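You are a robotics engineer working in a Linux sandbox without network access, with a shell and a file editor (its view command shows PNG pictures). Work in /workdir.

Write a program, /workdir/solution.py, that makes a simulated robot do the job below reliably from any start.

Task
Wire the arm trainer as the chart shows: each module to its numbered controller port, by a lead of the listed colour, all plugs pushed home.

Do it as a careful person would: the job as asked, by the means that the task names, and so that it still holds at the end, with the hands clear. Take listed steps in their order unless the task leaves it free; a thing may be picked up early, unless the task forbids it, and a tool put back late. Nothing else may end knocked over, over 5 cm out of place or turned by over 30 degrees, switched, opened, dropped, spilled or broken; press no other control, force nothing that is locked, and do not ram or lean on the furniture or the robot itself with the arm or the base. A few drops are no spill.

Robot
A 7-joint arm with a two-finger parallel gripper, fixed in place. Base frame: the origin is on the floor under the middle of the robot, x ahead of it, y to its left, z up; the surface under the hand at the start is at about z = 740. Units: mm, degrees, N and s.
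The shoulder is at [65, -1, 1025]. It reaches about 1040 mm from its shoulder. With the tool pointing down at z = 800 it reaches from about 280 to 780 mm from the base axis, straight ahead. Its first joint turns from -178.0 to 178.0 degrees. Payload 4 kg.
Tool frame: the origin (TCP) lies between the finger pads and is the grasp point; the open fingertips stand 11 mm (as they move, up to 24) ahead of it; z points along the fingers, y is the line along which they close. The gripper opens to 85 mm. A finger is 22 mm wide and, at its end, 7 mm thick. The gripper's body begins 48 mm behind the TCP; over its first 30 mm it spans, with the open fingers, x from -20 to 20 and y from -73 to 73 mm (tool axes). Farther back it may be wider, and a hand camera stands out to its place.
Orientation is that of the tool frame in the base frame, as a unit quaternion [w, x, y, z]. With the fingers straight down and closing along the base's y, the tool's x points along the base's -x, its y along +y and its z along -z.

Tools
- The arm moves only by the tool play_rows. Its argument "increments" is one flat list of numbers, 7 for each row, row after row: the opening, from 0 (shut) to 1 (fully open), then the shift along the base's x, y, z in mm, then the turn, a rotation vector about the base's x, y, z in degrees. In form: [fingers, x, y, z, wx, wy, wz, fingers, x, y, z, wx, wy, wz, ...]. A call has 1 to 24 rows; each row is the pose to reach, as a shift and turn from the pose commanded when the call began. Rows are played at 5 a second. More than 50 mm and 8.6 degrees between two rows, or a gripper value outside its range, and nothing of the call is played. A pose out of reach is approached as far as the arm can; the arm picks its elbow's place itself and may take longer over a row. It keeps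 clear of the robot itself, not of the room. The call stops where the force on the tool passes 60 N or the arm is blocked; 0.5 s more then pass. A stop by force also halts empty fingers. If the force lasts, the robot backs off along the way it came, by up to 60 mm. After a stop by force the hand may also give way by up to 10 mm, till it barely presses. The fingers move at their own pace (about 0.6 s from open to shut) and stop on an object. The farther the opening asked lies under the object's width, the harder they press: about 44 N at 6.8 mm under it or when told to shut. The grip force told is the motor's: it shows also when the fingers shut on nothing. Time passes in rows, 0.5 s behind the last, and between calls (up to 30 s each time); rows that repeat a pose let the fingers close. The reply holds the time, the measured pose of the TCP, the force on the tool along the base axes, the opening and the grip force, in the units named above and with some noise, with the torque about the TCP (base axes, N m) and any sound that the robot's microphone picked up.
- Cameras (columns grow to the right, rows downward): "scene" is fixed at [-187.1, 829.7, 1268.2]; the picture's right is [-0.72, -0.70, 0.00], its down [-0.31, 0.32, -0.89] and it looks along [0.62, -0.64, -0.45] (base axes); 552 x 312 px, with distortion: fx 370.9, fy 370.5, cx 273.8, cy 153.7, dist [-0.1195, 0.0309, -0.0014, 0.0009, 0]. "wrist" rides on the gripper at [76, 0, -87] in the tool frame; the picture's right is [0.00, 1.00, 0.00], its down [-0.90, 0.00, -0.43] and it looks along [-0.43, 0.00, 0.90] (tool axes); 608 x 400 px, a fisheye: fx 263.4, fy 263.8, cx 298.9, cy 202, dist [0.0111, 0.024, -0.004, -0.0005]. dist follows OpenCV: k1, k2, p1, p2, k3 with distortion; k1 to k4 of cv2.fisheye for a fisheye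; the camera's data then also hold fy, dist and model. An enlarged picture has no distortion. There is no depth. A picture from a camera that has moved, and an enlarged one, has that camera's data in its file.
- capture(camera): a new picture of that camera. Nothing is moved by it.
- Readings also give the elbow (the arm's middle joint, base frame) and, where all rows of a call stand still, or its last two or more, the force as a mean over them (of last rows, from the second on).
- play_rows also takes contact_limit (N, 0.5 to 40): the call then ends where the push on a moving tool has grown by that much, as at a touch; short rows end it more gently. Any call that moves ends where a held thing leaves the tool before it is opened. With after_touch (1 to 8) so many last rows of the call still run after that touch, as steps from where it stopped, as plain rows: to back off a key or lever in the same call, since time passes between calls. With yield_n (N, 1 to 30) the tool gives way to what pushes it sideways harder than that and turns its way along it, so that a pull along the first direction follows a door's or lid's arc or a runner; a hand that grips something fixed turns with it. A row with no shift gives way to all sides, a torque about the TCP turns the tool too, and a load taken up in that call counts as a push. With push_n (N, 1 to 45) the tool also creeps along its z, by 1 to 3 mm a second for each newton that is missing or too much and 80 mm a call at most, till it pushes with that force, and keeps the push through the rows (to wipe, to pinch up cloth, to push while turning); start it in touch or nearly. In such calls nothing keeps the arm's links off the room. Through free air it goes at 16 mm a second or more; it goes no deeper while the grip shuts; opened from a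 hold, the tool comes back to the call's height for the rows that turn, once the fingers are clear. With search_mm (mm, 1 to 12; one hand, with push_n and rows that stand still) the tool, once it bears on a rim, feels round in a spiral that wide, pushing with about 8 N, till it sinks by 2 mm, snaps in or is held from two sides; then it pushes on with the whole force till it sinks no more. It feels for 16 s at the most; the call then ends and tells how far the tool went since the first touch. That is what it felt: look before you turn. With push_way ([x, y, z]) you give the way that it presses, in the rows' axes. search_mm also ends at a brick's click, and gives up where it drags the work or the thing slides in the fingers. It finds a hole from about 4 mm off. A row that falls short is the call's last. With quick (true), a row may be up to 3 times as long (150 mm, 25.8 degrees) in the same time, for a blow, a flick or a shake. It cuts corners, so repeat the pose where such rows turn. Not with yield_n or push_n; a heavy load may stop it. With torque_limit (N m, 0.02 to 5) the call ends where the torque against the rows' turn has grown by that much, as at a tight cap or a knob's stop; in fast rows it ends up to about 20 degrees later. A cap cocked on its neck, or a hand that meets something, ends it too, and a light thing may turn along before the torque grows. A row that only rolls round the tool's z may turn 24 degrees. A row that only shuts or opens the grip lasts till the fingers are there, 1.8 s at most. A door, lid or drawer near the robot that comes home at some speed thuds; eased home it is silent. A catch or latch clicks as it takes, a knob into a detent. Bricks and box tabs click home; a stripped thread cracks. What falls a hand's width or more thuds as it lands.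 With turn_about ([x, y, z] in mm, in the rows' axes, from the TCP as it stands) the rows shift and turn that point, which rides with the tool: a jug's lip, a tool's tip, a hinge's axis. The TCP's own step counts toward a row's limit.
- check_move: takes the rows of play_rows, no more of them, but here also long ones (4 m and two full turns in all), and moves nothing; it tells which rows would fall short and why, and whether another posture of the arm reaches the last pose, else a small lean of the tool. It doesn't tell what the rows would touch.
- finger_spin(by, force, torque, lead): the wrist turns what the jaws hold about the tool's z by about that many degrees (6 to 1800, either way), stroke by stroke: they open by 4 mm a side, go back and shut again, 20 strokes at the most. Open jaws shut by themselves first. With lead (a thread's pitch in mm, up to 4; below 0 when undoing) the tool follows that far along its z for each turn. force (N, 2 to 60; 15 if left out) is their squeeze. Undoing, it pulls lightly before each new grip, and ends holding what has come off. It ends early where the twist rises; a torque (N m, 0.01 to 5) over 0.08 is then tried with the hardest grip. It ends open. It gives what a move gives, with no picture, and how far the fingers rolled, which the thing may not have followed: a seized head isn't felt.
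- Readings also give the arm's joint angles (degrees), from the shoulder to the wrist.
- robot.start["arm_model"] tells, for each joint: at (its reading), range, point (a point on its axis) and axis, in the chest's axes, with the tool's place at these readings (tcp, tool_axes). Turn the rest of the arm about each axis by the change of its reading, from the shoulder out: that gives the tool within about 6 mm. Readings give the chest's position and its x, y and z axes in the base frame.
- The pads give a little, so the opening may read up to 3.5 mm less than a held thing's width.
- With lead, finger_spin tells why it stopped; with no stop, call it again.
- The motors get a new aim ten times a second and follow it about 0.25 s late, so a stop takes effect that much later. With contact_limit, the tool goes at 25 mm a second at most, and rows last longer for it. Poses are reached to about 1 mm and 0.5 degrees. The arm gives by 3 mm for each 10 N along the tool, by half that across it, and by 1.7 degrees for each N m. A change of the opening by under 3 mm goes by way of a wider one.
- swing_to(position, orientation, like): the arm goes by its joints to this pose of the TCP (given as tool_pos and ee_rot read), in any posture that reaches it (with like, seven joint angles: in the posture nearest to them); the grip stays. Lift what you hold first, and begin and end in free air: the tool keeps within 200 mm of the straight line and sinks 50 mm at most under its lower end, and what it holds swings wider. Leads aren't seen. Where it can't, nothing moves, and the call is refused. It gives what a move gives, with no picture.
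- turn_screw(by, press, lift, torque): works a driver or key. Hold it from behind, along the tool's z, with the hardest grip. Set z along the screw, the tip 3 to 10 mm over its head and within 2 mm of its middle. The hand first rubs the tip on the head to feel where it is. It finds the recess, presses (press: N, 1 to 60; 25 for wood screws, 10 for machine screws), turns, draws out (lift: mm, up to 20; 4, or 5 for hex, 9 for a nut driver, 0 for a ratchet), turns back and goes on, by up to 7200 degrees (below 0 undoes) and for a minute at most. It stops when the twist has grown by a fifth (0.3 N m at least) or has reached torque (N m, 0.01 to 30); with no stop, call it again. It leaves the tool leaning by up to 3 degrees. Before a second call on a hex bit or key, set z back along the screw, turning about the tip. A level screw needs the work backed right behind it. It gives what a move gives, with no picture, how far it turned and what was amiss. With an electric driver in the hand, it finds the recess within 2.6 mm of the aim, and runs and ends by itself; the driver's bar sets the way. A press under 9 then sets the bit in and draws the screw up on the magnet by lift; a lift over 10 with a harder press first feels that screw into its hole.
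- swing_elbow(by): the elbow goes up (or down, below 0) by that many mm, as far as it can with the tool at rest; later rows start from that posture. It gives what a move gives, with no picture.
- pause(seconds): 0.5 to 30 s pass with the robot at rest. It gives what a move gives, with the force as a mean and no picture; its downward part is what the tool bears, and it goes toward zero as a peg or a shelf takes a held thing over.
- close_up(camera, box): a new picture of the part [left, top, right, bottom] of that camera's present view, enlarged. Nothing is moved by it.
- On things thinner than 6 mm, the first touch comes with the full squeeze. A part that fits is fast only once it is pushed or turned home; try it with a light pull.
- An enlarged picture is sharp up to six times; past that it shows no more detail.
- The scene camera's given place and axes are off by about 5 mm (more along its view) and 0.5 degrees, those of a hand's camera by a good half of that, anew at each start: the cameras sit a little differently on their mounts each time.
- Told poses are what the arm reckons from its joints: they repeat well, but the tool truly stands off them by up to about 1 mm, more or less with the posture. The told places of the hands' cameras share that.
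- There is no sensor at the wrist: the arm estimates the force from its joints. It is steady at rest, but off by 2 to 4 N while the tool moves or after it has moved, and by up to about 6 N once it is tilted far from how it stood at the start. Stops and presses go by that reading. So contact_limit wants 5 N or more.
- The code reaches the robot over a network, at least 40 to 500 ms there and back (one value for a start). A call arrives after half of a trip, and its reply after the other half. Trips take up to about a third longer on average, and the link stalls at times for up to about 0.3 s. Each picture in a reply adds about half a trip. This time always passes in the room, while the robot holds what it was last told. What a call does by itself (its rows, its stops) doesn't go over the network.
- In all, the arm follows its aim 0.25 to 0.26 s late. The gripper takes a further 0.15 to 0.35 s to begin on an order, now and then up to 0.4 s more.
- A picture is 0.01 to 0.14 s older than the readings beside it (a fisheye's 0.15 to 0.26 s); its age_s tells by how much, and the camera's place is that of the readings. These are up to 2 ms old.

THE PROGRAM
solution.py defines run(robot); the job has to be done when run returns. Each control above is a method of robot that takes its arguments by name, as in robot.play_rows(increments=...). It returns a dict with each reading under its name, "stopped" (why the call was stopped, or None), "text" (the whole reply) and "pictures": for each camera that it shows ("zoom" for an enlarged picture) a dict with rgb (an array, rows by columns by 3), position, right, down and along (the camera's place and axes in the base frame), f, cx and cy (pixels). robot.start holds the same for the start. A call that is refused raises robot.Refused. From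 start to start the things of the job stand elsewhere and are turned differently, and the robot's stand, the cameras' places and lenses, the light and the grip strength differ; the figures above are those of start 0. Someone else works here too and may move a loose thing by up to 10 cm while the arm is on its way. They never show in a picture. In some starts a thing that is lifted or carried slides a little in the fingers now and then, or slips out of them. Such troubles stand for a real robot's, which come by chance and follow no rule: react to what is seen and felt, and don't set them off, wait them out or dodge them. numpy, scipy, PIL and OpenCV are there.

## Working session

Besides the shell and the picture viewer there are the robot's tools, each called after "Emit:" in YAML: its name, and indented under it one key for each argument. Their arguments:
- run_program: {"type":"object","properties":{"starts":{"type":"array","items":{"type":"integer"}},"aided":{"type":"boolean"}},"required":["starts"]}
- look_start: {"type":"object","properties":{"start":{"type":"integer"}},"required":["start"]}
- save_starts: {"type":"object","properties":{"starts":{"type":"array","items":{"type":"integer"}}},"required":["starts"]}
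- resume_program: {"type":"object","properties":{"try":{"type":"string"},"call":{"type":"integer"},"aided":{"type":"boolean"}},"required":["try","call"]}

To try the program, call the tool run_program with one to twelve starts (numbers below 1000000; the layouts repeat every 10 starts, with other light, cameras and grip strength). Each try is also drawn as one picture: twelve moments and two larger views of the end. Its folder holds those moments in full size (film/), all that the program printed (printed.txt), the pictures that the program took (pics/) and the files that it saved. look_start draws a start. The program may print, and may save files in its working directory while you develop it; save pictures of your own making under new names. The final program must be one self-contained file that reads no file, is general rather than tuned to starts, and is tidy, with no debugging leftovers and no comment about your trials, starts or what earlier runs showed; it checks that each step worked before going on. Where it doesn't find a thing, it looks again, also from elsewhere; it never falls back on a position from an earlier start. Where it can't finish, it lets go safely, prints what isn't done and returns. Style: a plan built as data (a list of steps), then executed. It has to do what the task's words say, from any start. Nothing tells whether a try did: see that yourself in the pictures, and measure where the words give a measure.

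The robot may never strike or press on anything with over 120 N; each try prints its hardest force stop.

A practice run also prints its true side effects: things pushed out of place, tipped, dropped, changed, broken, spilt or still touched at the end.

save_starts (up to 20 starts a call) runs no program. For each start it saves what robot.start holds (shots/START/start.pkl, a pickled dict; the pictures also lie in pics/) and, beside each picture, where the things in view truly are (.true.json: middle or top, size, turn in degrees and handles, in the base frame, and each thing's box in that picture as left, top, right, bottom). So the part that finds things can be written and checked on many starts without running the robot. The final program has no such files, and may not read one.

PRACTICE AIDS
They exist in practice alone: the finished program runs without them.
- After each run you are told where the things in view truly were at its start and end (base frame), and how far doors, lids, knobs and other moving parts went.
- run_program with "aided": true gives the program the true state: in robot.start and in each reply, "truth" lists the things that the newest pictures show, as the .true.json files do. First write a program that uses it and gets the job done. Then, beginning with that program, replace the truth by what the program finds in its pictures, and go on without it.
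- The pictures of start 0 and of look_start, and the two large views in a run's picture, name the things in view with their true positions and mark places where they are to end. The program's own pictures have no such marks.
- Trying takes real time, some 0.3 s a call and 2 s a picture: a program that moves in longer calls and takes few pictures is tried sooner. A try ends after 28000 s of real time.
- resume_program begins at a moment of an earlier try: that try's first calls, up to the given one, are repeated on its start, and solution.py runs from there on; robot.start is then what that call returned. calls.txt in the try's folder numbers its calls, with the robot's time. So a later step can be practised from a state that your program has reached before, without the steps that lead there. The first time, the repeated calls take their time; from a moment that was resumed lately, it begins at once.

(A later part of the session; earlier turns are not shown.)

```bash
cd /workdir && cat src/c_survey.py
```

```text
# ---------------------------------------------------------------------------- the survey

# The sockets in the deck's frame, whose origin is the middle of the controller's top.
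SOCKETS = np.vstack([grid((-76, -38, 0, 38, 76), (-21, 21), (0,)),
                     grid((-135, -25, 85, 195), (-107, 123), (0,)), grid((-135, 195), (8,), (0,))])
PORTS, MODULES = np.split(np.arange(len(SOCKETS)), 2)


def find_mat(pictures):
    """The rough frame of the trainer's deck, from the blue mat; its y points away from the robot."""
    points = raster((-1200, 1200, -1200, 1200), 10) + (TABLE_Z + 15) * UP
    blue = 0
    for view in map(View.of, pictures):
        red, green, tint = cv2.split(cv2.GaussianBlur(view.rgb * white_balance(view.rgb), (0, 0), 1))
        mask = (tint - red > 0.13 * (tint + 15)) & (tint > 1.03 * green) & (tint > 35)
        blue = np.maximum(blue, view.sample(points, mask.astype(np.float32)))
    fits = []
    for angle in range(0, 180, 2):
        x, y, _ = abs(raster((-550, 551, -551, 550), 10) @ euler("Z", angle)).transpose(2, 0, 1)
        shape = 1.5 * ((x < MAT[1]) & (y < MAT[3])) - 0.5 * ((x < MAT[1] + 40) & (y < MAT[3] + 40))
        score = cv2.filter2D(blue, -1, shape.astype(np.float32), borderType=cv2.BORDER_CONSTANT)
        fits.append((score.max() / (shape > 0).sum(), angle, score.argmax()))
    share, angle, index = max(fits)
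    if share < 0.25:
        return None
    centre = points.reshape(-1, 3)[index] + 25 * UP
    return frame(euler("Z", angle if heading(angle + 90) @ centre > 0 else angle - 180), centre)


def search_mat(arm):
    """Finds the mat in the first pictures, or else by looking round."""
    deck = find_mat(arm.robot.start["pictures"].values())
    pictures = []
    for side in (60, 20, -20, -60):
        if deck is not None:
            break
        arm.move(frame(attitude(side, 25), 450 * heading(side) + (TABLE_Z + 380) * UP))
        pictures += arm.call("capture", camera="wrist")["pictures"].values()
        deck = find_mat(pictures)
    if deck is None:
        raise Trouble("the trainer's mat is nowhere to be seen")
    return deck


def calibrate(views, deck, doubt):
    """The camera's true mount and the deck's frame, from the sockets that several views show.

    doubt is how far the deck's height may be off.
    """
    sights = [(view, ring) for view in views for ring in find_rings(view, deck, (-280, 280, -200, 200), 0.72)]
    if len(sights) < 30:
        return None
    rings, votes = np.array([ring for _, ring in sights]), []
    for angle in range(-10, 11):
        shifts = (apply(inv(deck), rings)[:, None] - SOCKETS @ euler("Z", angle).T).reshape(-1, 3)
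        support = np.exp(-(cdist(shifts, shifts) / 8) ** 2).sum(1)
        votes.append((support.max(), angle, *shifts[support.argmax()]))
    _, angle, *shift = max(votes)
    deck = deck @ frame(euler("Z", angle), shift)
    gaps = cdist(rings, apply(deck, SOCKETS))
    sure = gaps.min(1) < 15
    sockets = SOCKETS[gaps.argmin(1)[sure]] - RING_DEPTH * UP
    to_camera = np.array([inv(view.pose) for view, _ in sights])[sure]
    seen = apply(to_camera, rings[sure, None])[:, 0]

    def unpack(x):
        return frame(turn(x[3:6]), x[:3]), deck @ frame(euler("Z", x[9]), (x[7], x[8], doubt * x[6]))

    def residuals(x):
        mount, true_deck = unpack(x)
        local = apply(inv(mount) @ to_camera @ true_deck, sockets[:, None])[:, 0]
        errors = local[:, :2] - seen[:, :2] / seen[:, 2:] * local[:, 2:]
        return np.concatenate([errors.ravel() / 0.3, x[:3] / 3, x[3:6] / 0.4, x[6:7]])

    fit = least_squares(residuals, np.zeros(10), loss="soft_l1")
    dbg("calibrate", len(sights), int(sure.sum()), len(np.unique(sockets, axis=0)), "rms", 0.3 * fit.fun[:-7].std(), "mount", fit.x[:3], fit.x[3:6], "deck", place(unpack(fit.x)[1]), bearing(unpack(fit.x)[1][:3, 0]))  #D
    return unpack(fit.x) if len(np.unique(sockets, axis=0)) >= 17 and np.median(abs(fit.fun)) < 4 else None


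def lettering(shade):
    """The writing in a strip (bright on dark), cut out and brought to a standard size."""
    shade = cv2.normalize(shade.astype(np.float32), None, 0, 255, cv2.NORM_MINMAX).astype(np.uint8)
    _, ink = cv2.threshold(shade, 0, 1, cv2.THRESH_OTSU)
    letters = [part for part in blobs(ink) if np.ptp(part[:, 1]) > 0.18 * len(ink)
               and part.min() > 0 and (part.max(0) < np.array(ink.shape[::-1]) - 1).all()]
    if not letters:
        raise Trouble("some writing can't be read")
    x, y, width, height = cv2.boundingRect(np.vstack(letters).astype(np.int32))
    cut = cv2.resize(shade[y:y + height, x:x + width].astype(np.float32), (96, 24), interpolation=cv2.INTER_AREA)
    cut = cv2.GaussianBlur(cut, (0, 0), 1.2)
    return (cut - cut.mean()).ravel() / norm(cut - cut.mean())


def pair_up(written, printed):
    """For each piece of writing on the chart, the index of the same one on the trainer."""
    likeness = np.array(written) @ np.array(printed).T
    rows, matches = linear_sum_assignment(-likeness)
    dbg("likeness", likeness[rows, matches], "next", np.sort(likeness, 1)[:, -2])  #D
    if np.sort(likeness[rows, matches])[1] < 0.35:      # the last one is told by being left over
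        raise Trouble("the chart's writing doesn't match the trainer's")
    return matches


def chart_bars(view, gains, count):
    """The chart's coloured bars from top to bottom, as (colour, left end, right end)."""
    balanced = cv2.GaussianBlur(view.rgb * white_balance(view.rgb), (0, 0), 0.7)
    pale, bright = balanced.min(2), balanced.max(2)
    paper = morph(pale, cv2.MORPH_DILATE, 6) > 0.7 * np.percentile(pale, 90)
    masks = colour_masks(view.rgb, gains)
    bars = []
    coloured = ((bright - pale > 0.3 * (bright + 25)) & paper).astype(np.uint8)
    for part in blobs(cv2.morphologyEx(coloured, cv2.MORPH_CLOSE, np.ones((1, 7)))):      # letters may cut a bar
        shares = {colour: mask[part[:, 1], part[:, 0]].mean() for colour, mask in masks.items()}
        if len(part) < 80 or max(shares.values()) < 0.4:
            continue
        along, across = np.linalg.svd(part - part.mean(0), full_matrices=False)[2]
        reach = part @ along * np.sign(along[0])
        if 3 < np.ptp(reach) / (np.ptp(part @ across) + 1) < 14:
            ends = part[reach < reach.min() + 2].mean(0), part[reach > reach.max() - 2].mean(0)
            bars.append((len(part), max(shares, key=shares.get), *ends))
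    if len(bars) < count:
        raise Trouble("the chart isn't fully in view")
    bars = sorted(bars, key=lambda bar: -bar[0])[:count]
    return sorted((bar[1:] for bar in bars), key=lambda bar: bar[1][1] + bar[2][1])


def chart_layout(bars):
    """Maps the chart (a bar runs from x = 0 to 1; y counts rows) to pixels."""
    ends = np.array([end for bar in bars for end in bar[1:]])
    sheet = grid(range(len(bars)), (0, 1))[:, ::-1]
    warp, _ = cv2.findHomography(sheet, ends)

    def to_pixels(points):
        return cv2.perspectiveTransform(np.array(points, np.float32, ndmin=3), warp)

    if warp is None or norm(to_pixels(sheet)[0] - ends, axis=1).max() > 0.06 * norm(ends[1] - ends[0]):
        raise Trouble("the chart's rows aren't made out")
    return to_pixels


def read_chart(arm, deck, gains, count):
    """The chart's rows as (colour, lettering of the number, lettering of the name)."""
    wide = arm.photo(apply(deck, grid((-330, 330), (200, 440), (0,)).tolist() + [[0, 400, 260]]))
    extent = chart_layout(chart_bars(wide, gains, count))(grid((-0.4, 2.2), (-0.8, count - 0.2)))[0]
    rays = np.column_stack([(extent - wide.centre) / wide.focal, np.ones(4)])
    view = arm.photo(apply(wide.pose, 500 * rays))
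    bars = chart_bars(view, gains, count)
    to_pixels = chart_layout(bars)

    def strip(left, right, row):
        points = np.dstack(np.meshgrid(np.arange(left, right, 0.003), row + np.linspace(-0.46, 0.46, 48)))
        return lettering(255 - cv2.remap(view.rgb.max(2), to_pixels(points), None, cv2.INTER_LINEAR,
                                         borderMode=cv2.BORDER_REPLICATE))

    return [(bar[0], strip(-0.27, -0.02, row), strip(1.015, 2.04, row)) for row, bar in enumerate(bars)]


def hand_points(opening):
    """Points on the fingers' ends and on the rest of the hand, in the tool frame."""
    sides = np.array([-1, 1])
    pads = np.vstack([grid((-PAD, 0, PAD), sides * (BODY[1] + 2), (FINGERTIP, 12)),
                      grid((-PAD, 0, PAD), sides * (opening / 2 + 1), (FINGERTIP, 12)),
                      grid((-PAD, 0, PAD), sides * (opening / 2 + 7), (FINGERTIP, 15)),
                      grid((-PAD, PAD), sides * (opening / 2 + 14), (14, 2))])
    round_parts = [heading(np.arange(0, 360, 30.0)) * radius + z * UP
                   for radius, z in ((40, -78), (40, -105), (44, -140), (48, -190), (52, -250), (55, -310))]
    rest = np.vstack([grid((-PAD, PAD), sides * (opening / 2 + 16), (-12,)),
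                      grid((-14, 14), sides * 44, (-25,)), grid((-14, 14), sides * 56, (-45,)),
                      grid((-14, 14), sides * 68, (-68,)), grid((-20, 20), (-20, 0, 20), (-16, -38, -60)),
                      grid((-54,), (-16, 0, 16), (-83, -102, -122)),
                      grid((68, 87), (-13, 13), (-82,)), grid((95,), (-13, 13), (-102,)),
                      grid((75,), (-45, -15, 15, 45), (-145, -170)), *round_parts])
    return pads, rest


class Relief:
    """How high things stand on the table, as a map from above."""

    STEP, HALF = 2.0, 760

    def __init__(self, centre):
        self.corner = centre[:2] - self.HALF
        self.heights = np.full((int(2 * self.HALF / self.STEP),) * 2, TABLE_Z, np.float32)

    def cells(self, points):
        return np.clip(np.rint((points[..., :2] - self.corner) / self.STEP).astype(int), 0, len(self.heights) - 1)

    def add(self, pose, box, top):
        """Puts a block on the map, given in the frame of a pose."""
        outline = apply(pose, corners(box, top))
        block = cv2.fillConvexPoly(np.zeros(self.heights.shape, np.uint8), self.cells(outline), 1) > 0
        self.heights[block] = np.maximum(self.heights[block], outline[:, 2].max())

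    def at(self, points, image=None):
        cells = self.cells(points)
        return (self.heights if image is None else image)[cells[..., 1], cells[..., 0]]

    def copy(self, margin=0):
        other = Relief(self.corner + self.HALF)
        other.heights = morph(self.heights, cv2.MORPH_DILATE, margin / self.STEP) if margin else self.heights.copy()
        return other


Plug = namedtuple("Plug", "colour pose strand agreement", defaults=(0, 1))


class Bench:
    """What is known of the trainer and the leads; `look` brings it up to date."""

    def __init__(self, arm):
        self.arm = arm
        arm.fingers(AJAR)
        self.home = search_mat(arm)                     # the deck's frame as it stood at first
        views = self.view_sockets()
        arm.mount, self.home = calibrate(views, self.home, 20)
        self.touch_deck()
        arm.mount, self.home = calibrate(views, self.home, 0) or (arm.mount, self.home)
        self.deck = self.home
        self.seated = {}                                # socket: its plug, posed in the deck's frame
        self.gains = self.marks = None

    def view_sockets(self):
        """Pictures of the trainer with the hand turned different ways, enough to calibrate by."""
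        views = []
        for along, side in ((-70, 160), (-70, 20), (130, 20), (130, 130), (30, 140), (30, 40), (-70, 90)):
            side += bearing(self.home[:3, 0])
            self.arm.move(self.arm.aimed(apply(self.home, along * AHEAD) - 80 * heading(side), 300, side, 25))
            views.append(self.arm.photo(apply(self.home, corners((along - 130, along + 130, -150, 165)))))
            if len(views) >= 4 and calibrate(views, self.home, 20):
                return views
        raise Trouble("the trainer's sockets aren't found")

    def touch_deck(self):
        """Feels the deck's height with the fingertips, between the rows of ports."""
        above = frame(attitude(bearing(self.home[:3, 0]) + 165, 0), place(self.home) + (FINGERTIP + 10) * UP)
        self.arm.move(shifted(above, 60 * UP), above)
        if self.arm.feel(-20 * UP, step=1.5):
            felt = place(self.arm.pose)[2] - FINGERTIP - self.home[2, 3]
            dbg("felt", felt, place(self.arm.pose))  #D
            if abs(felt) < 5:
                self.home = shifted(self.home, felt * UP)
        self.arm.move(shifted(above, 60 * UP))

    def socket(self, index):
        return apply(self.deck, SOCKETS[index])

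    def read_wiring(self):
        """The chart's rows as (colour, port's socket, module's socket)."""
        for across in (0, -120, 120):
            try:
                self.look(across)
                names = [self.printed(socket, MODULE_LABEL) for socket in MODULES]
                numbers = [self.printed(socket, (-16, 16, 9, 28) if SOCKETS[socket, 1] > 0
                                        else (-16, 16, -28, -9)) for socket in PORTS]
                self.arm.move(self.arm.aimed(apply(self.home, [across, 190, 0]), 460,
                                             bearing(self.home[:3, 1]), 58))
                colours, chart_numbers, chart_names = zip(*read_chart(self.arm, self.home, self.gains, len(names)))
                return list(zip(colours, PORTS[pair_up(chart_numbers, numbers)],
                                MODULES[pair_up(chart_names, names)]))
            except Trouble as trouble:
                dbg("chart", trouble)  #D
                reason = trouble
        raise reason

    def printed(self, socket, box):
        return lettering(self.top.sample(apply(self.deck, SOCKETS[socket] + raster(box, 0.3))).min(2))

    def look(self, across=0.0):
        """Looks down on it all, from the middle or from farther along the mat."""
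        side = bearing(self.home[:3, 1])
        axes = attitude(side, 16)
        eye = apply(self.home, [across, -70, 420 - DECK])
        self.arm.move(frame(axes, eye - axes @ place(self.arm.camera_in_tool)))
        self.arm.unwind()
        self.top = self.top_view()
        if self.gains is None:
            self.gains = white_balance(self.top.sample(apply(self.deck, raster(PLATE, 1))))
        self.masks = colour_masks(self.top.rgb, self.gains)
        self.follow_trainer()
        for socket in list(self.seated):
            if not self.still_seated(socket):
                dbg("UNSEATED", socket)  #D
                del self.seated[socket]
        self.map_relief()
        self.find_plugs()
        dbg_top(self)  #D

    def still_seated(self, socket):
        """Whether a plug's colour shows over its socket, and the socket's ring doesn't."""
        plug = self.seated[socket]
        mask = self.masks[plug.colour]
        body = self.top.cover(np.zeros_like(mask), self.deck @ plug.pose, BODY - 1, 1) > 0
        dbg2("seated", socket, mask[body].mean())  #D
        return mask[body].mean() > 0.1 and not find_rings(
            self.top, self.deck @ frame(origin=SOCKETS[socket]), (-13, 13, -13, 13), 0.75)

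    def top_view(self):
        """Three enlarged pictures, put together as one that looks straight down."""
        views = [self.arm.photo(apply(self.home, corners((left, left + 400, -200, 215), -DECK)))
                 for left in (-560, 160, -200)]
        pose = frame(self.home[:3, :3] @ euler("X", 180), place(views[0].pose))
        (x, y, height), step = apply(inv(self.home), place(pose)) + DECK * UP, 0.7
        top = View(np.zeros((int(560 / step), int(1240 / step), 3), np.uint8), pose, [height / step] * 2,
                   ((620 + x) / step, (290 - y) / step))
        quad = apply(self.home, corners(PLATE))
        for view in views:
            warp = cv2.getPerspectiveTransform(*[v.project(quad).astype(np.float32) for v in (view, top)])
            cv2.warpPerspective(view.rgb, warp, top.rgb.shape[1::-1], top.rgb, borderMode=cv2.BORDER_TRANSPARENT)
        return top

    def follow_trainer(self):
        """Finds the deck anew by the marks that are printed on it."""
        points = apply(self.deck, raster((-340, 340, -270, 270), 0.6))
        features, traits = cv2.SIFT_create(3000).detectAndCompute(self.top.sample(points).min(2), None)
        found = apply(self.deck, [(0.6 * f.pt[0] - 340, 270 - 0.6 * f.pt[1], 0) for f in features])
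        if self.marks is None:
            local = apply(inv(self.deck), found)
            left, right, near, far = MODULE_LABEL
            offset = local[:, None] - SOCKETS[MODULES]
            flat = ((abs(local[:, 0]) < CONTROLLER[1] - 5) & (abs(local[:, 1]) < CONTROLLER[3] - 3)
                    | ((offset[..., 0] > left) & (offset[..., 0] < right)
                       & (offset[..., 1] > near) & (offset[..., 1] < far)).any(1))
            self.marks = local[flat, :2], traits[flat]
        pairs = [(a.queryIdx, a.trainIdx) for a, b in cv2.BFMatcher().knnMatch(self.marks[1], traits, k=2)
                 if a.distance < 0.85 * b.distance]
        if len(pairs) < 12:
            raise Trouble("the trainer isn't made out")
        before, now = self.marks[0][[a for a, _ in pairs]], found[[b for _, b in pairs], :2]
        motion, agree = cv2.estimateAffinePartial2D(before, now, ransacReprojThreshold=1.2)
        if motion is None or agree.sum() < 12:
            raise Trouble("the trainer isn't made out")
        before, now = before[agree[:, 0] > 0].mean(0), now[agree[:, 0] > 0].mean(0)
        axes = euler("Z", bearing(motion[:, 0]))
        self.deck = frame(axes, [*(now - axes[:2, :2] @ before), self.deck[2, 3]])
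        dbg("deck", apply(inv(self.home), place(self.deck)), round(float(bearing(self.deck[:3, 0]) - bearing(self.home[:3, 0])), 2), "marks", int(agree.sum()))  #D

    def map_relief(self):
        """Maps what a plug can lie on (ground) and what the hand has to keep off (solid)."""
        self.ground = Relief(place(self.home))
        self.ground.add(self.home, MAT, -DECK)
        self.ground.add(self.deck, PLATE, 8 - DECK)
        self.ground.add(self.deck, CONTROLLER, 0)
        modules = [self.deck @ frame(origin=SOCKETS[socket]) for socket in MODULES]
        for module in modules:
            self.ground.add(module, MODULE, 0)
        self.solid = self.ground.copy()
        for module in modules:
            self.solid.add(module, MODULE_PART, 27)
        for socket in self.seated:
            self.solid.add(self.deck @ frame(origin=SOCKETS[socket]), (-7, 7, -7, 7), PLUG_HEIGHT)
        for rise in range(0, 400, 50):                  # the chart leans back behind the mat
            self.solid.add(self.home, (-340, 340, 205 + rise / 4, 700), rise + 20)
        self.solid.add(self.home, (MAT[1] + 15, 740, -60, 500), 40)     # things may lie beside it
        self.widened = self.solid.copy(margin=10)

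    def lying_at(self, pixel):
        """Where the middle of a plug is that lies on the ground and shows at this pixel."""
        points = self.top.on_level(pixel, np.arange(self.deck[2, 3] + BODY[2], TABLE_Z, -0.5))
        return points[np.argmax(points[:, 2] - BODY[2] <= self.ground.at(points) + 0.01)]

    def find_plugs(self):
        """Finds the loose plugs, and for each the strand of cable that it belongs to."""
        self.loose, self.strands = [], {}
        clues, scale = Clues(self.top, self.gains, place(self.home)), self.top.scale(place(self.home))
        cover = self.top.cover
        for colour, mask in self.masks.items():
            joined, found = mask.copy(), []
            thickness = cv2.distanceTransform(morph(mask, cv2.MORPH_CLOSE, 0.8 * scale), cv2.DIST_L2, 5) / scale
            for socket, plug in self.seated.items():
                if plug.colour == colour:
                    cover(thickness, self.deck @ plug.pose, BODY + 2, 0)
            while thickness.max() > 3.4:            # thicker than cable
                pixel = np.unravel_index(thickness.argmax(), thickness.shape)[::-1]
                start = frame(origin=self.lying_at(pixel))
                rough, _ = clues.fit(start, colour, np.diag([5, 5, 0]), (0, 0, 180), effort=20)
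                pose, agreement = max((clues.fit(guess, colour, np.diag([2, 2, 0]), (15, 10, 10), effort=15)
                                       for guess in (rough, rough @ REVERSED)), key=lambda fit: fit[1])
                dbg2("blob", colour, apply(inv(self.home), place(pose)), bearing(pose[:3, 0]), agreement, thickness.max())  #D
                cover(thickness, start, (7, 7, 0), 0)
                on_part = self.solid.at(place(pose)) > self.ground.at(place(pose))      # parts have colours too
                if agreement > 0.6 + 0.28 * on_part and all(norm(place(pose) - place(p)) > 10 for p, _ in found):
                    middle = self.lying_at(self.top.project(place(pose)))
                    found.append((frame(euler("Z", bearing(pose[:3, 0])), middle), agreement))
                    cover(thickness, pose, BODY + 1, 0)
                    cover(joined, pose, (25, 1, 0), 1)
            self.strands[colour] = cv2.connectedComponents(morph(joined, cv2.MORPH_DILATE, 3 * scale))[1]
            self.loose += [Plug(colour, pose, self.strand_at(colour, place(pose)), agreement)
                           for pose, agreement in found]

    def strand_at(self, colour, point):
        strands = self.strands[colour]
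        x, y = np.clip(np.rint(self.top.project(point)).astype(int), 0, np.array(strands.shape[::-1]) - 1)
        return strands[y, x]
```

```bash
cd /workdir && sed -n 1,330p src/d_work.py
```

```text
# ---------------------------------------------------------------------------- the work

Grasps = namedtuple("Grasps", "tool opening cost upright")


def possible_grasps():
    """The tool's poses in the frame of a lying plug.

    Only those from behind at a low slant let the plug be stood upright; the others serve to move it.
    """
    skews = (0, -12, 12, -24, 24, -34, 34)
    side, lean, skew = np.vstack([grid((0,), (60, 55, 50, 45), skews[:5]),
                                  grid((0,), (-25, -12, 0, 12, 25, 35), skews),
                                  grid((180,), (-25, -12, 0, 12, 25, 35, 45, 55), skews)]).T
    upright = (side == 0) & (lean >= 45)
    axes = attitude(side + skew, lean)
    back = np.where(upright, 5.0, 0.0)          # the pads bear on the rear half of the body
    ahead = np.where(upright, 13.2 - PAD * np.cos(np.radians(lean)), 10 * np.sin(np.radians(lean)))
    tips = (heading(side + skew) * ahead[:, None] - np.outer(back, [1, 0, 0])
            + np.outer(PAD * abs(np.sin(np.radians(lean))) + 1 - BODY[2], UP))
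    cost = np.where(upright, (lean - 56) ** 2 / 20, 55 + abs(lean) / 10 + side / 20) + skew ** 2 / 70
    return Grasps(frame(axes, tips - FINGERTIP * axes[..., 2]), AJAR + 0.35 * abs(skew), cost, upright)


GRASPS = possible_grasps()
OUTLINE = np.vstack([grid((-12, -4, 4, 12), (-6, 6), (3,)), [BOOT, 0.7 * TIP, TIP]])     # points of a plug
CAMERA_BLOCK = np.array([82.0, 0.0, -95.0])     # in the tool frame


def peek_pose(tool):
    """Where the hand stands, a little back from a grasp, to have a close look at the plug."""
    tilt, spin = tilt_and_spin(tool)
    axes = turn(tilt * 40 / np.maximum(norm(tilt, axis=-1, keepdims=True), 40)) @ attitude(spin, 0)
    return frame(axes, apply(tool, FINGERTIP * UP) - (FINGERTIP + 70) * axes[..., 2] + 10 * UP)


def standing(hole, side):
    """A plug with its tip at the hole and the face that lay on top toward the bearing `side`."""
    return frame(euler("ZY", side, 90), hole + TIP[0] * UP)


def drawn_length(plug, way):
    """How far along a way a held plug's cable reaches when it is drawn out by a plug's weight."""
    return CABLE - 2 * BEND * (1 - np.sqrt(np.clip(1 - plug[..., :3, 0] @ way, 0, 2) / 2))[..., None]


class Wirer:
    """Carries out the steps of a plan."""

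    def __init__(self, arm, bench, plan):
        self.arm, self.bench = arm, bench
        self.ends = {step: np.array(step.ends) for step in plan}    # where its plugs were last; loose ones first
        self.colour = self.grip = None      # of the held plug; grip is its pose in the tool
        self.tether = None                  # where the other end of the held lead is
        self.tools = {}                     # socket: the tool's pose, on the deck, that seated its plug
        self.tried = []                     # where grasps have failed
        self.patience = 40                  # setbacks that may yet be borne

    # ------------------------------------------------------------------------ room to move

    def clearance(self, tool, opening=AJAR):
        """How high the fingers' ends, and the rest of the hand, stay over what is under them."""
        pads, rest = (apply(tool, points) for points in hand_points(opening))
        return ((pads[..., 2] - self.bench.solid.at(pads)).min(-1),
                (rest[..., 2] - self.bench.widened.at(rest)).min(-1))

    def crowding(self, tool, opening=AJAR):
        pads, rest = self.clearance(tool, opening)
        return shortfall(pads, -1.5, 0.5) + shortfall(rest, 2, 16)

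    def burden(self, tool, opening=AJAR):
        """The cost of a pose, to the arm and for want of room."""
        return self.arm.strain(tool) + self.crowding(tool, opening)

    def travel(self, goal, rise):
        """Goes up, over and down to a pose, high enough to clear everything."""
        for height in range(rise, rise + 200, 20):
            over = shifted(goal, height * UP)
            up = shifted(self.arm.pose, max(0, over[2, 3] - self.arm.pose[2, 3]) * UP)
            pads, rest = self.clearance(self.arm.path(up, over))
            if pads.min() > 35 and rest.min() > 22:
                break
        self.arm.move(up, over, goal)

    def rise_clear(self):
        """Raises the open hand out from among the cables; if one has caught on it, backs out from under that."""
        arm = self.arm
        start, back = arm.pose, unit(-arm.pose[:3, 0] * [1, 1, 0])
        for swerve in (0, 0, 50, -50, 100):
            if not arm.feel(max(self.bench.deck[2, 3] + 190 - arm.pose[2, 3], 5) * UP, step=5):
                return
            dbg("HOOKED", place(arm.pose), arm.reply["force"])  #D
            low = frame(start[:3, :3], [*place(arm.pose)[:2], max(start[2, 3] + 15, arm.pose[2, 3] - 60)])
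            arm.move(low)
            arm.feel(euler("Z", swerve) @ (60 * back), step=5)
        raise Trouble("a cable has caught on the hand")

    def map_room(self, lead):
        """Maps how far the ground round each place is level and bare but for this lead, and where cables arch."""
        bench = self.bench
        clutter, arches = np.zeros((2, *bench.top.rgb.shape[:2]), np.uint8)
        for colour, mask in bench.masks.items():
            mask, strands = morph(mask, cv2.MORPH_OPEN, 1), bench.strands[colour]
            others = mask & ~np.isin(strands, [plug.strand for plug in lead if plug.colour == colour])
            clutter |= others
            arches |= others & np.isin(strands, [bench.strand_at(colour, apply(bench.deck, place(plug.pose)))
                                                 for plug in bench.seated.values() if plug.colour == colour])
        self.arch_gaps = cv2.distanceTransform(1 - arches, cv2.DIST_L2, 5) / bench.top.scale(place(bench.deck))
        heights = bench.solid.heights
        cells = bench.solid.corner + Relief.STEP * np.dstack(np.indices(heights.shape)[::-1])
        points = np.dstack([cells, heights])
        bare = ((bench.top.sample(points, morph(clutter, cv2.MORPH_DILATE, 2)) == 0)
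                & (morph(heights, cv2.MORPH_GRADIENT, 1) == 0)
                & (heights == bench.ground.heights) & (heights > TABLE_Z))
        self.room = Relief.STEP * cv2.distanceTransform(bare.astype(np.uint8), cv2.DIST_L2, 5)
        points = points[::6, ::6][self.room[::6, ::6] > 8]
        self.spots = frame(euler("Z", np.arange(0, 360, 15)), points[:, None] + BODY[2] * UP).reshape(-1, 4, 4)

    def want_of_room(self, spots, ample):
        points = apply(spots, np.outer((-24, -8, 8, 20), AHEAD))
        return 3 * shortfall(self.bench.solid.at(points, self.room).min(-1), 6, ample)

    def best_spot(self, cost, by_hand):
        """The index of the spot that costs least, with the grasp from behind that is to follow, and that cost.

        by_hand: the held plug is put there, else the hanging one.
        """
        if not len(cost):
            raise Trouble("there is no room to lay a plug")
        cost = cost + self.want_of_room(self.spots, 24 if by_hand else 38)
        keep = np.argsort(cost)[:3000]
        straight = np.flatnonzero(GRASPS.upright & (GRASPS.opening == AJAR))[1::2]
        cost = cost[keep] + np.minimum(UNFIT / 2, (self.burden(self.spots[keep, None] @ GRASPS.tool[straight])
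                                                   + GRASPS.cost[straight]).min(1))
        if by_hand:
            cost += self.burden(self.spots[keep] @ inv(self.grip))
        return keep[cost.argmin()], cost.min()

    def find_spot(self, anchor, by_hand=False):
        """The best pose for a plug whose cable comes from an anchor, and its cost; slack would push it about."""
        bend = apply(self.spots, 2.5 * BOOT)
        route = 2.5 * norm(BOOT) + level_distance(bend, anchor)
        slant = wrap(bearing(bend - anchor) - bearing(self.spots[:, :3, 0]))
        slack = np.maximum(228 - level_distance(place(self.spots), anchor), 0)
        index, cost = self.best_spot(shortfall(-route, -252, -238)
                                     + (0.4 if by_hand else 1) * ((slack / 22) ** 2 + (slant / 20) ** 2), by_hand)
        return self.spots[index], cost

    def find_lane(self):
        """Poses for the held plug and the hanging one, between which the lead lies about straight."""
        angle, length = grid(range(-40, 41, 10), (200, 235, 265, 290)).T
        tails = frame(euler("Z", 180 + angle), length[:, None] * heading(180 + angle))
        room = self.bench.solid.at(apply(self.spots, place(tails)), self.room)
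        between = self.bench.solid.at(apply(self.spots, place(tails) / 2), self.room)
        cost = 2 * shortfall(room, 6, 36) + 4 * (between < 6) + (angle / 15) ** 2 + ((290 - length) / 28) ** 2
        on_trainer = self.spots[:, 2, 3] > self.bench.deck[2, 3]
        index, total = self.best_spot(cost.min(1) + 15 * on_trainer, by_hand=True)
        tail = self.spots[index] @ tails[cost[index].argmin()]
        tail[2, 3] = self.bench.solid.at(place(tail)) + BODY[2]
        dbg("lane", total)  #D
        return self.spots[index], tail

    # ------------------------------------------------------------------------ picking up and laying down

    def grasp_costs(self, plug, pose):
        """The cost of each way to grip a plug that lies at this pose."""
        tools = pose @ GRASPS.tool
        cost = (GRASPS.cost + 0.3 * self.burden(self.arm.within_reach(peek_pose(tools)))
                + [self.burden(tool, opening) for tool, opening in zip(tools, GRASPS.opening)])
        others = np.reshape([apply(other.pose, OUTLINE) for other in self.bench.loose if other is not plug], (-1, 3))
        x, y, z = np.moveaxis(apply(inv(tools), others), -1, 0)
        width = GRASPS.opening[:, None] / 2 + 8 + np.clip(FINGERTIP - z - 3, 0, 7)
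        cost += 70 * ((abs(x) < PAD + 2) & (abs(y) < width) & (z < FINGERTIP + 2)).any(1)
        return cost + sum(25 * (norm(place(tools) - point, axis=1) < 8) for point in self.tried)

    def grasp_cost(self, plug):
        return self.grasp_costs(plug, plug.pose).min() + 200 * max(0, 0.85 - plug.agreement)

    def look_closely(self, plug):
        """A picture of a lying plug, and its pose; it may be propped up, or lie higher than it seemed."""
        middle = place(plug.pose)
        view = self.arm.photo(middle + grid((-34, 34), (-34, 34), (0,)))
        clues = Clues(view, self.bench.gains, middle)
        flat = np.diag([3, 3, 0]), (0, 0, 8)
        free = np.array([2.5 * AHEAD, 2.5 * ASIDE, 8 * unit(middle - place(self.bench.top.pose))]), (22, 15, 10)
        pose, agreement = clues.confirm(plug.pose, plug.colour, flat, free)
        if agreement < 0.9:
            pose, agreement = max((pose, agreement), clues.confirm(plug.pose @ REVERSED, plug.colour, flat, free),
                                  key=lambda fit: fit[1])
        if agreement < 0.7:
            raise Trouble(f"the {plug.colour} plug isn't where it was")
        lowest = min(self.bench.ground.at(place(pose)) + BODY[2], middle[2])
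        middle = view.on_level(view.project(place(pose)), max(pose[2, 3], lowest))
        return view, frame(euler("ZY", bearing(pose[:3, 0]), -np.degrees(np.arcsin(pose[2, 0]))), middle)

    def cable_at(self, view, plug_pose, points):
        """Which of the points have a cable in front of them in a picture of a plug."""
        colours = sum(colour_masks(view.rgb, self.bench.gains).values())
        cables = view.cover(morph(colours, cv2.MORPH_OPEN, view.scale(place(plug_pose))), plug_pose, BODY + 1.5, 0)
        return view.sample(points, cables) > 0

    def pick(self, plug):
        """Grips a plug and lifts it a little; tells whether it can be stood upright in this grip."""
        arm = self.arm
        choice = self.grasp_costs(plug, plug.pose).argmin()
        arm.asked = GRASPS.opening[choice]
        self.travel(peek_pose(plug.pose @ GRASPS.tool[choice]), 40)
        view, pose = self.look_closely(plug)
        costs = self.grasp_costs(plug, pose)
        costs[choice] -= 3
        changed, choice = costs.argmin() != choice, costs.argmin()
        tool, opening = pose @ GRASPS.tool[choice], GRASPS.opening[choice]
        dbg("pick", plug.colour, apply(inv(self.bench.deck), place(pose)), "head", wrap(bearing(pose[:3, 0]) - bearing(self.bench.deck[:3, 0])), "grasp", choice, costs[choice], arm.strain(tool), *self.clearance(tool, opening), "pitch", -np.degrees(np.arcsin(pose[2, 0])))  #D
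        if self.burden(tool, opening) >= UNFIT:
            raise Trouble(f"the fingers can't get at the {plug.colour} plug")
        self.tried.append(place(tool))
        footprint = apply(tool, raster((-PAD - 2, PAD + 2, -opening / 2 - 8, opening / 2 + 8), 1) + FINGERTIP * UP)
        footprint[..., 2] = pose[2, 3] - 4
        over_cable = self.cable_at(view, pose, footprint).sum() > 12
        if over_cable: dbg("OVER CABLE", int(self.cable_at(view, pose, footprint).sum()))  #D
        tool = shifted(tool, 3.4 * over_cable * UP)
        arm.asked = opening
        if changed:
            self.travel(shifted(tool, 16 * UP), 40)
        else:
            arm.move(shifted(tool, 35 * UP), shifted(tool, 16 * UP))
        if arm.feel(place(tool) - place(arm.pose), step=4):
            arm.nudge(1.5 * UP)
        if arm.pose[2, 3] - tool[2, 3] > 6:
            raise Trouble("the fingers landed on something")
        self.close_on(plug.colour, pose)
        if GRASPS.upright[choice] and not self.check_grip(self.photo_of_held(), 1.5):
            raise Trouble(f"the {plug.colour} plug isn't made out in the fingers")
        arm.move(shifted(arm.pose, 60 * UP))
        self.tried.pop()
        return GRASPS.upright[choice]

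    def close_on(self, colour, pose):
        """Shuts the fingers on a plug, gently at first; if they catch a cable too, once more a little higher."""
        arm, opening, width = self.arm, self.arm.asked, 2 * BODY[1]
        arm.fingers(width + 1.5)
        if arm.reply["opening"] > width + 2.7:
            dbg("OPENING", arm.reply["opening"])  #D
            arm.fingers(opening)
            arm.nudge(3 * UP)
            arm.fingers(width + 1.5)
        if arm.reply["opening"] <= width + 2.7:
            arm.fingers(0)
        if abs(arm.reply["opening"] - width) > 1.5:
            dbg("OPENING", arm.reply["opening"])  #D
            raise Trouble("the fingers didn't close on the plug alone")
        grip = inv(arm.pose) @ pose
        pin, side = unit(grip[:3, 0] * [1, 0, 1]), np.sign(grip[1, 1]) * ASIDE      # the pads have squared it
        self.grip = frame(np.column_stack([pin, side, np.cross(pin, side)]), place(grip) * [1, 0, 1])
        self.colour = colour

    def photo_of_held(self):
        """A picture of the held plug and of what lies just ahead of its pin."""
        return self.arm.photo(apply(self.arm.pose @ self.grip, grid((-28, 64), (-26, 26), (-12, 12))))

    def check_grip(self, view, doubt):
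        """Finds how the plug sits in the fingers, since it may slide or turn; tells whether it was made out."""
        pose = self.arm.pose @ self.grip
        axes = pose[:3, :3].T
        pose, agreement = Clues(view, self.bench.gains, place(pose)).confirm(
            pose, self.colour, (axes * [[doubt], [0.7], [0.3]], (0.7, 0.5 * doubt, 0.5)),
            (axes * [[4], [0.7], [3]], (0.7, 13, 0.5)))
        if agreement > 0.6:
            self.grip = inv(self.arm.pose) @ pose
        dbg("held tip", apply(self.grip, TIP), "angle", np.degrees(np.arctan2(self.grip[0, 0], self.grip[2, 0])), agreement)  #D
        dbg_grip(self)  #D
        return agreement > 0.6

    def hanging(self, axes, tip):
        """The tool's poses with these axes at which the lead's free plug hangs with its tip at a point."""
        plug = frame(axes) @ self.grip
        aside = BEND * np.sqrt(2 * np.clip(1 - plug[..., 2:3, 0], 0, 2)) * unit(np.cross(UP, plug[..., :3, 1]))
        return frame(axes, tip + (drawn_length(plug, -UP) + norm(TIP - BOOT)) * UP - aside - apply(plug, BOOT))

    def drawing(self, axes, spot):
        """The tool's poses with these axes at which the lead has just drawn its free plug to a spot."""
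        plug, way = frame(axes) @ self.grip, unit(spot[:3, 0] - 0.7 * UP)
        return frame(axes, apply(spot, BOOT) - (drawn_length(plug, way) - 6) * way - apply(plug, BOOT))

    def handiest(self, poses, like):
        """Of several series of poses (in columns), the one that the arm does best with its hand about as in `like`."""
        near = self.arm.within_reach(poses)
        cost = ((self.arm.strain(near) + norm(place(near) - place(poses), axis=-1)).max(0) + self.crowding(near[-1])
                + norm(turn_between(like, poses[0]), axis=-1) / 8)
        return near[:, cost.argmin()]

    def lay(self, tip_now, spot, then):
        """Lifts the lead till its other plug hangs free, and lays that one down at the spot.

        then is the tool's next pose; the less the hand turns till then, the better the plug stays put.
        """
        arm, ahead = self.arm, spot[:3, 0]
        dbg("lay at", apply(inv(self.bench.deck), place(spot)), "head", wrap(bearing(spot[:3, 0]) - bearing(self.bench.deck[:3, 0])))  #D
        tip = apply(spot, TIP) - BODY[2] * UP + 12 * ahead
        high = self.bench.widened.at(np.linspace(tip_now, tip, 60)).max() + 45
        high += 45 * (high > self.bench.deck[2, 3] + 45 + PLUG_HEIGHT - 1)       # cables arch over seated plugs
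        axes = np.concatenate([[arm.pose[:3, :3], then[:3, :3]],
                               attitude(*grid(np.arange(0, 360, 10), (-35, -15, 0, 15, 30, 45, 60)).T)])
        slack, lifted = self.handiest(np.array([self.hanging(axes, point) for point in (
            tip_now - 45 * UP, [*tip_now[:2], high])]), arm.pose)
        arm.move(slack)
        arm.move(lifted, least=10)
        above = tip + 12 * (ahead + UP)
        over, low, leaning, laid = self.handiest(np.array([*(self.hanging(axes, point) for point in (
            [*above[:2], high], above, tip - 18 * ahead - 14 * UP)), self.drawing(axes, spot)]), then)
        dbg("lay turn", norm(turn_between(laid, then)), "high", high)  #D
        arm.glide(over)
        arm.move(low, least=6)
        arm.move(leaning, laid, least=7)
        self.tether = place(spot)

    def put_down(self, spot):
        """Puts the held plug down at the spot."""
        tool = spot @ inv(self.grip)
        dbg("put at", apply(inv(self.bench.deck), place(spot)), "head", wrap(bearing(spot[:3, 0]) - bearing(self.bench.deck[:3, 0])))  #D
        self.travel(shifted(tool, 14 * UP), 50)
        self.arm.feel(-13 * UP, step=4)
        self.arm.fingers(AJAR)
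        self.grip = None
        self.arm.move(shifted(self.arm.pose, 130 * UP))

    # ------------------------------------------------------------------------ plugging in

    def over(self, point, side, height):
        """The tool's pose that holds the plug upright with its tip so high over a point."""
```

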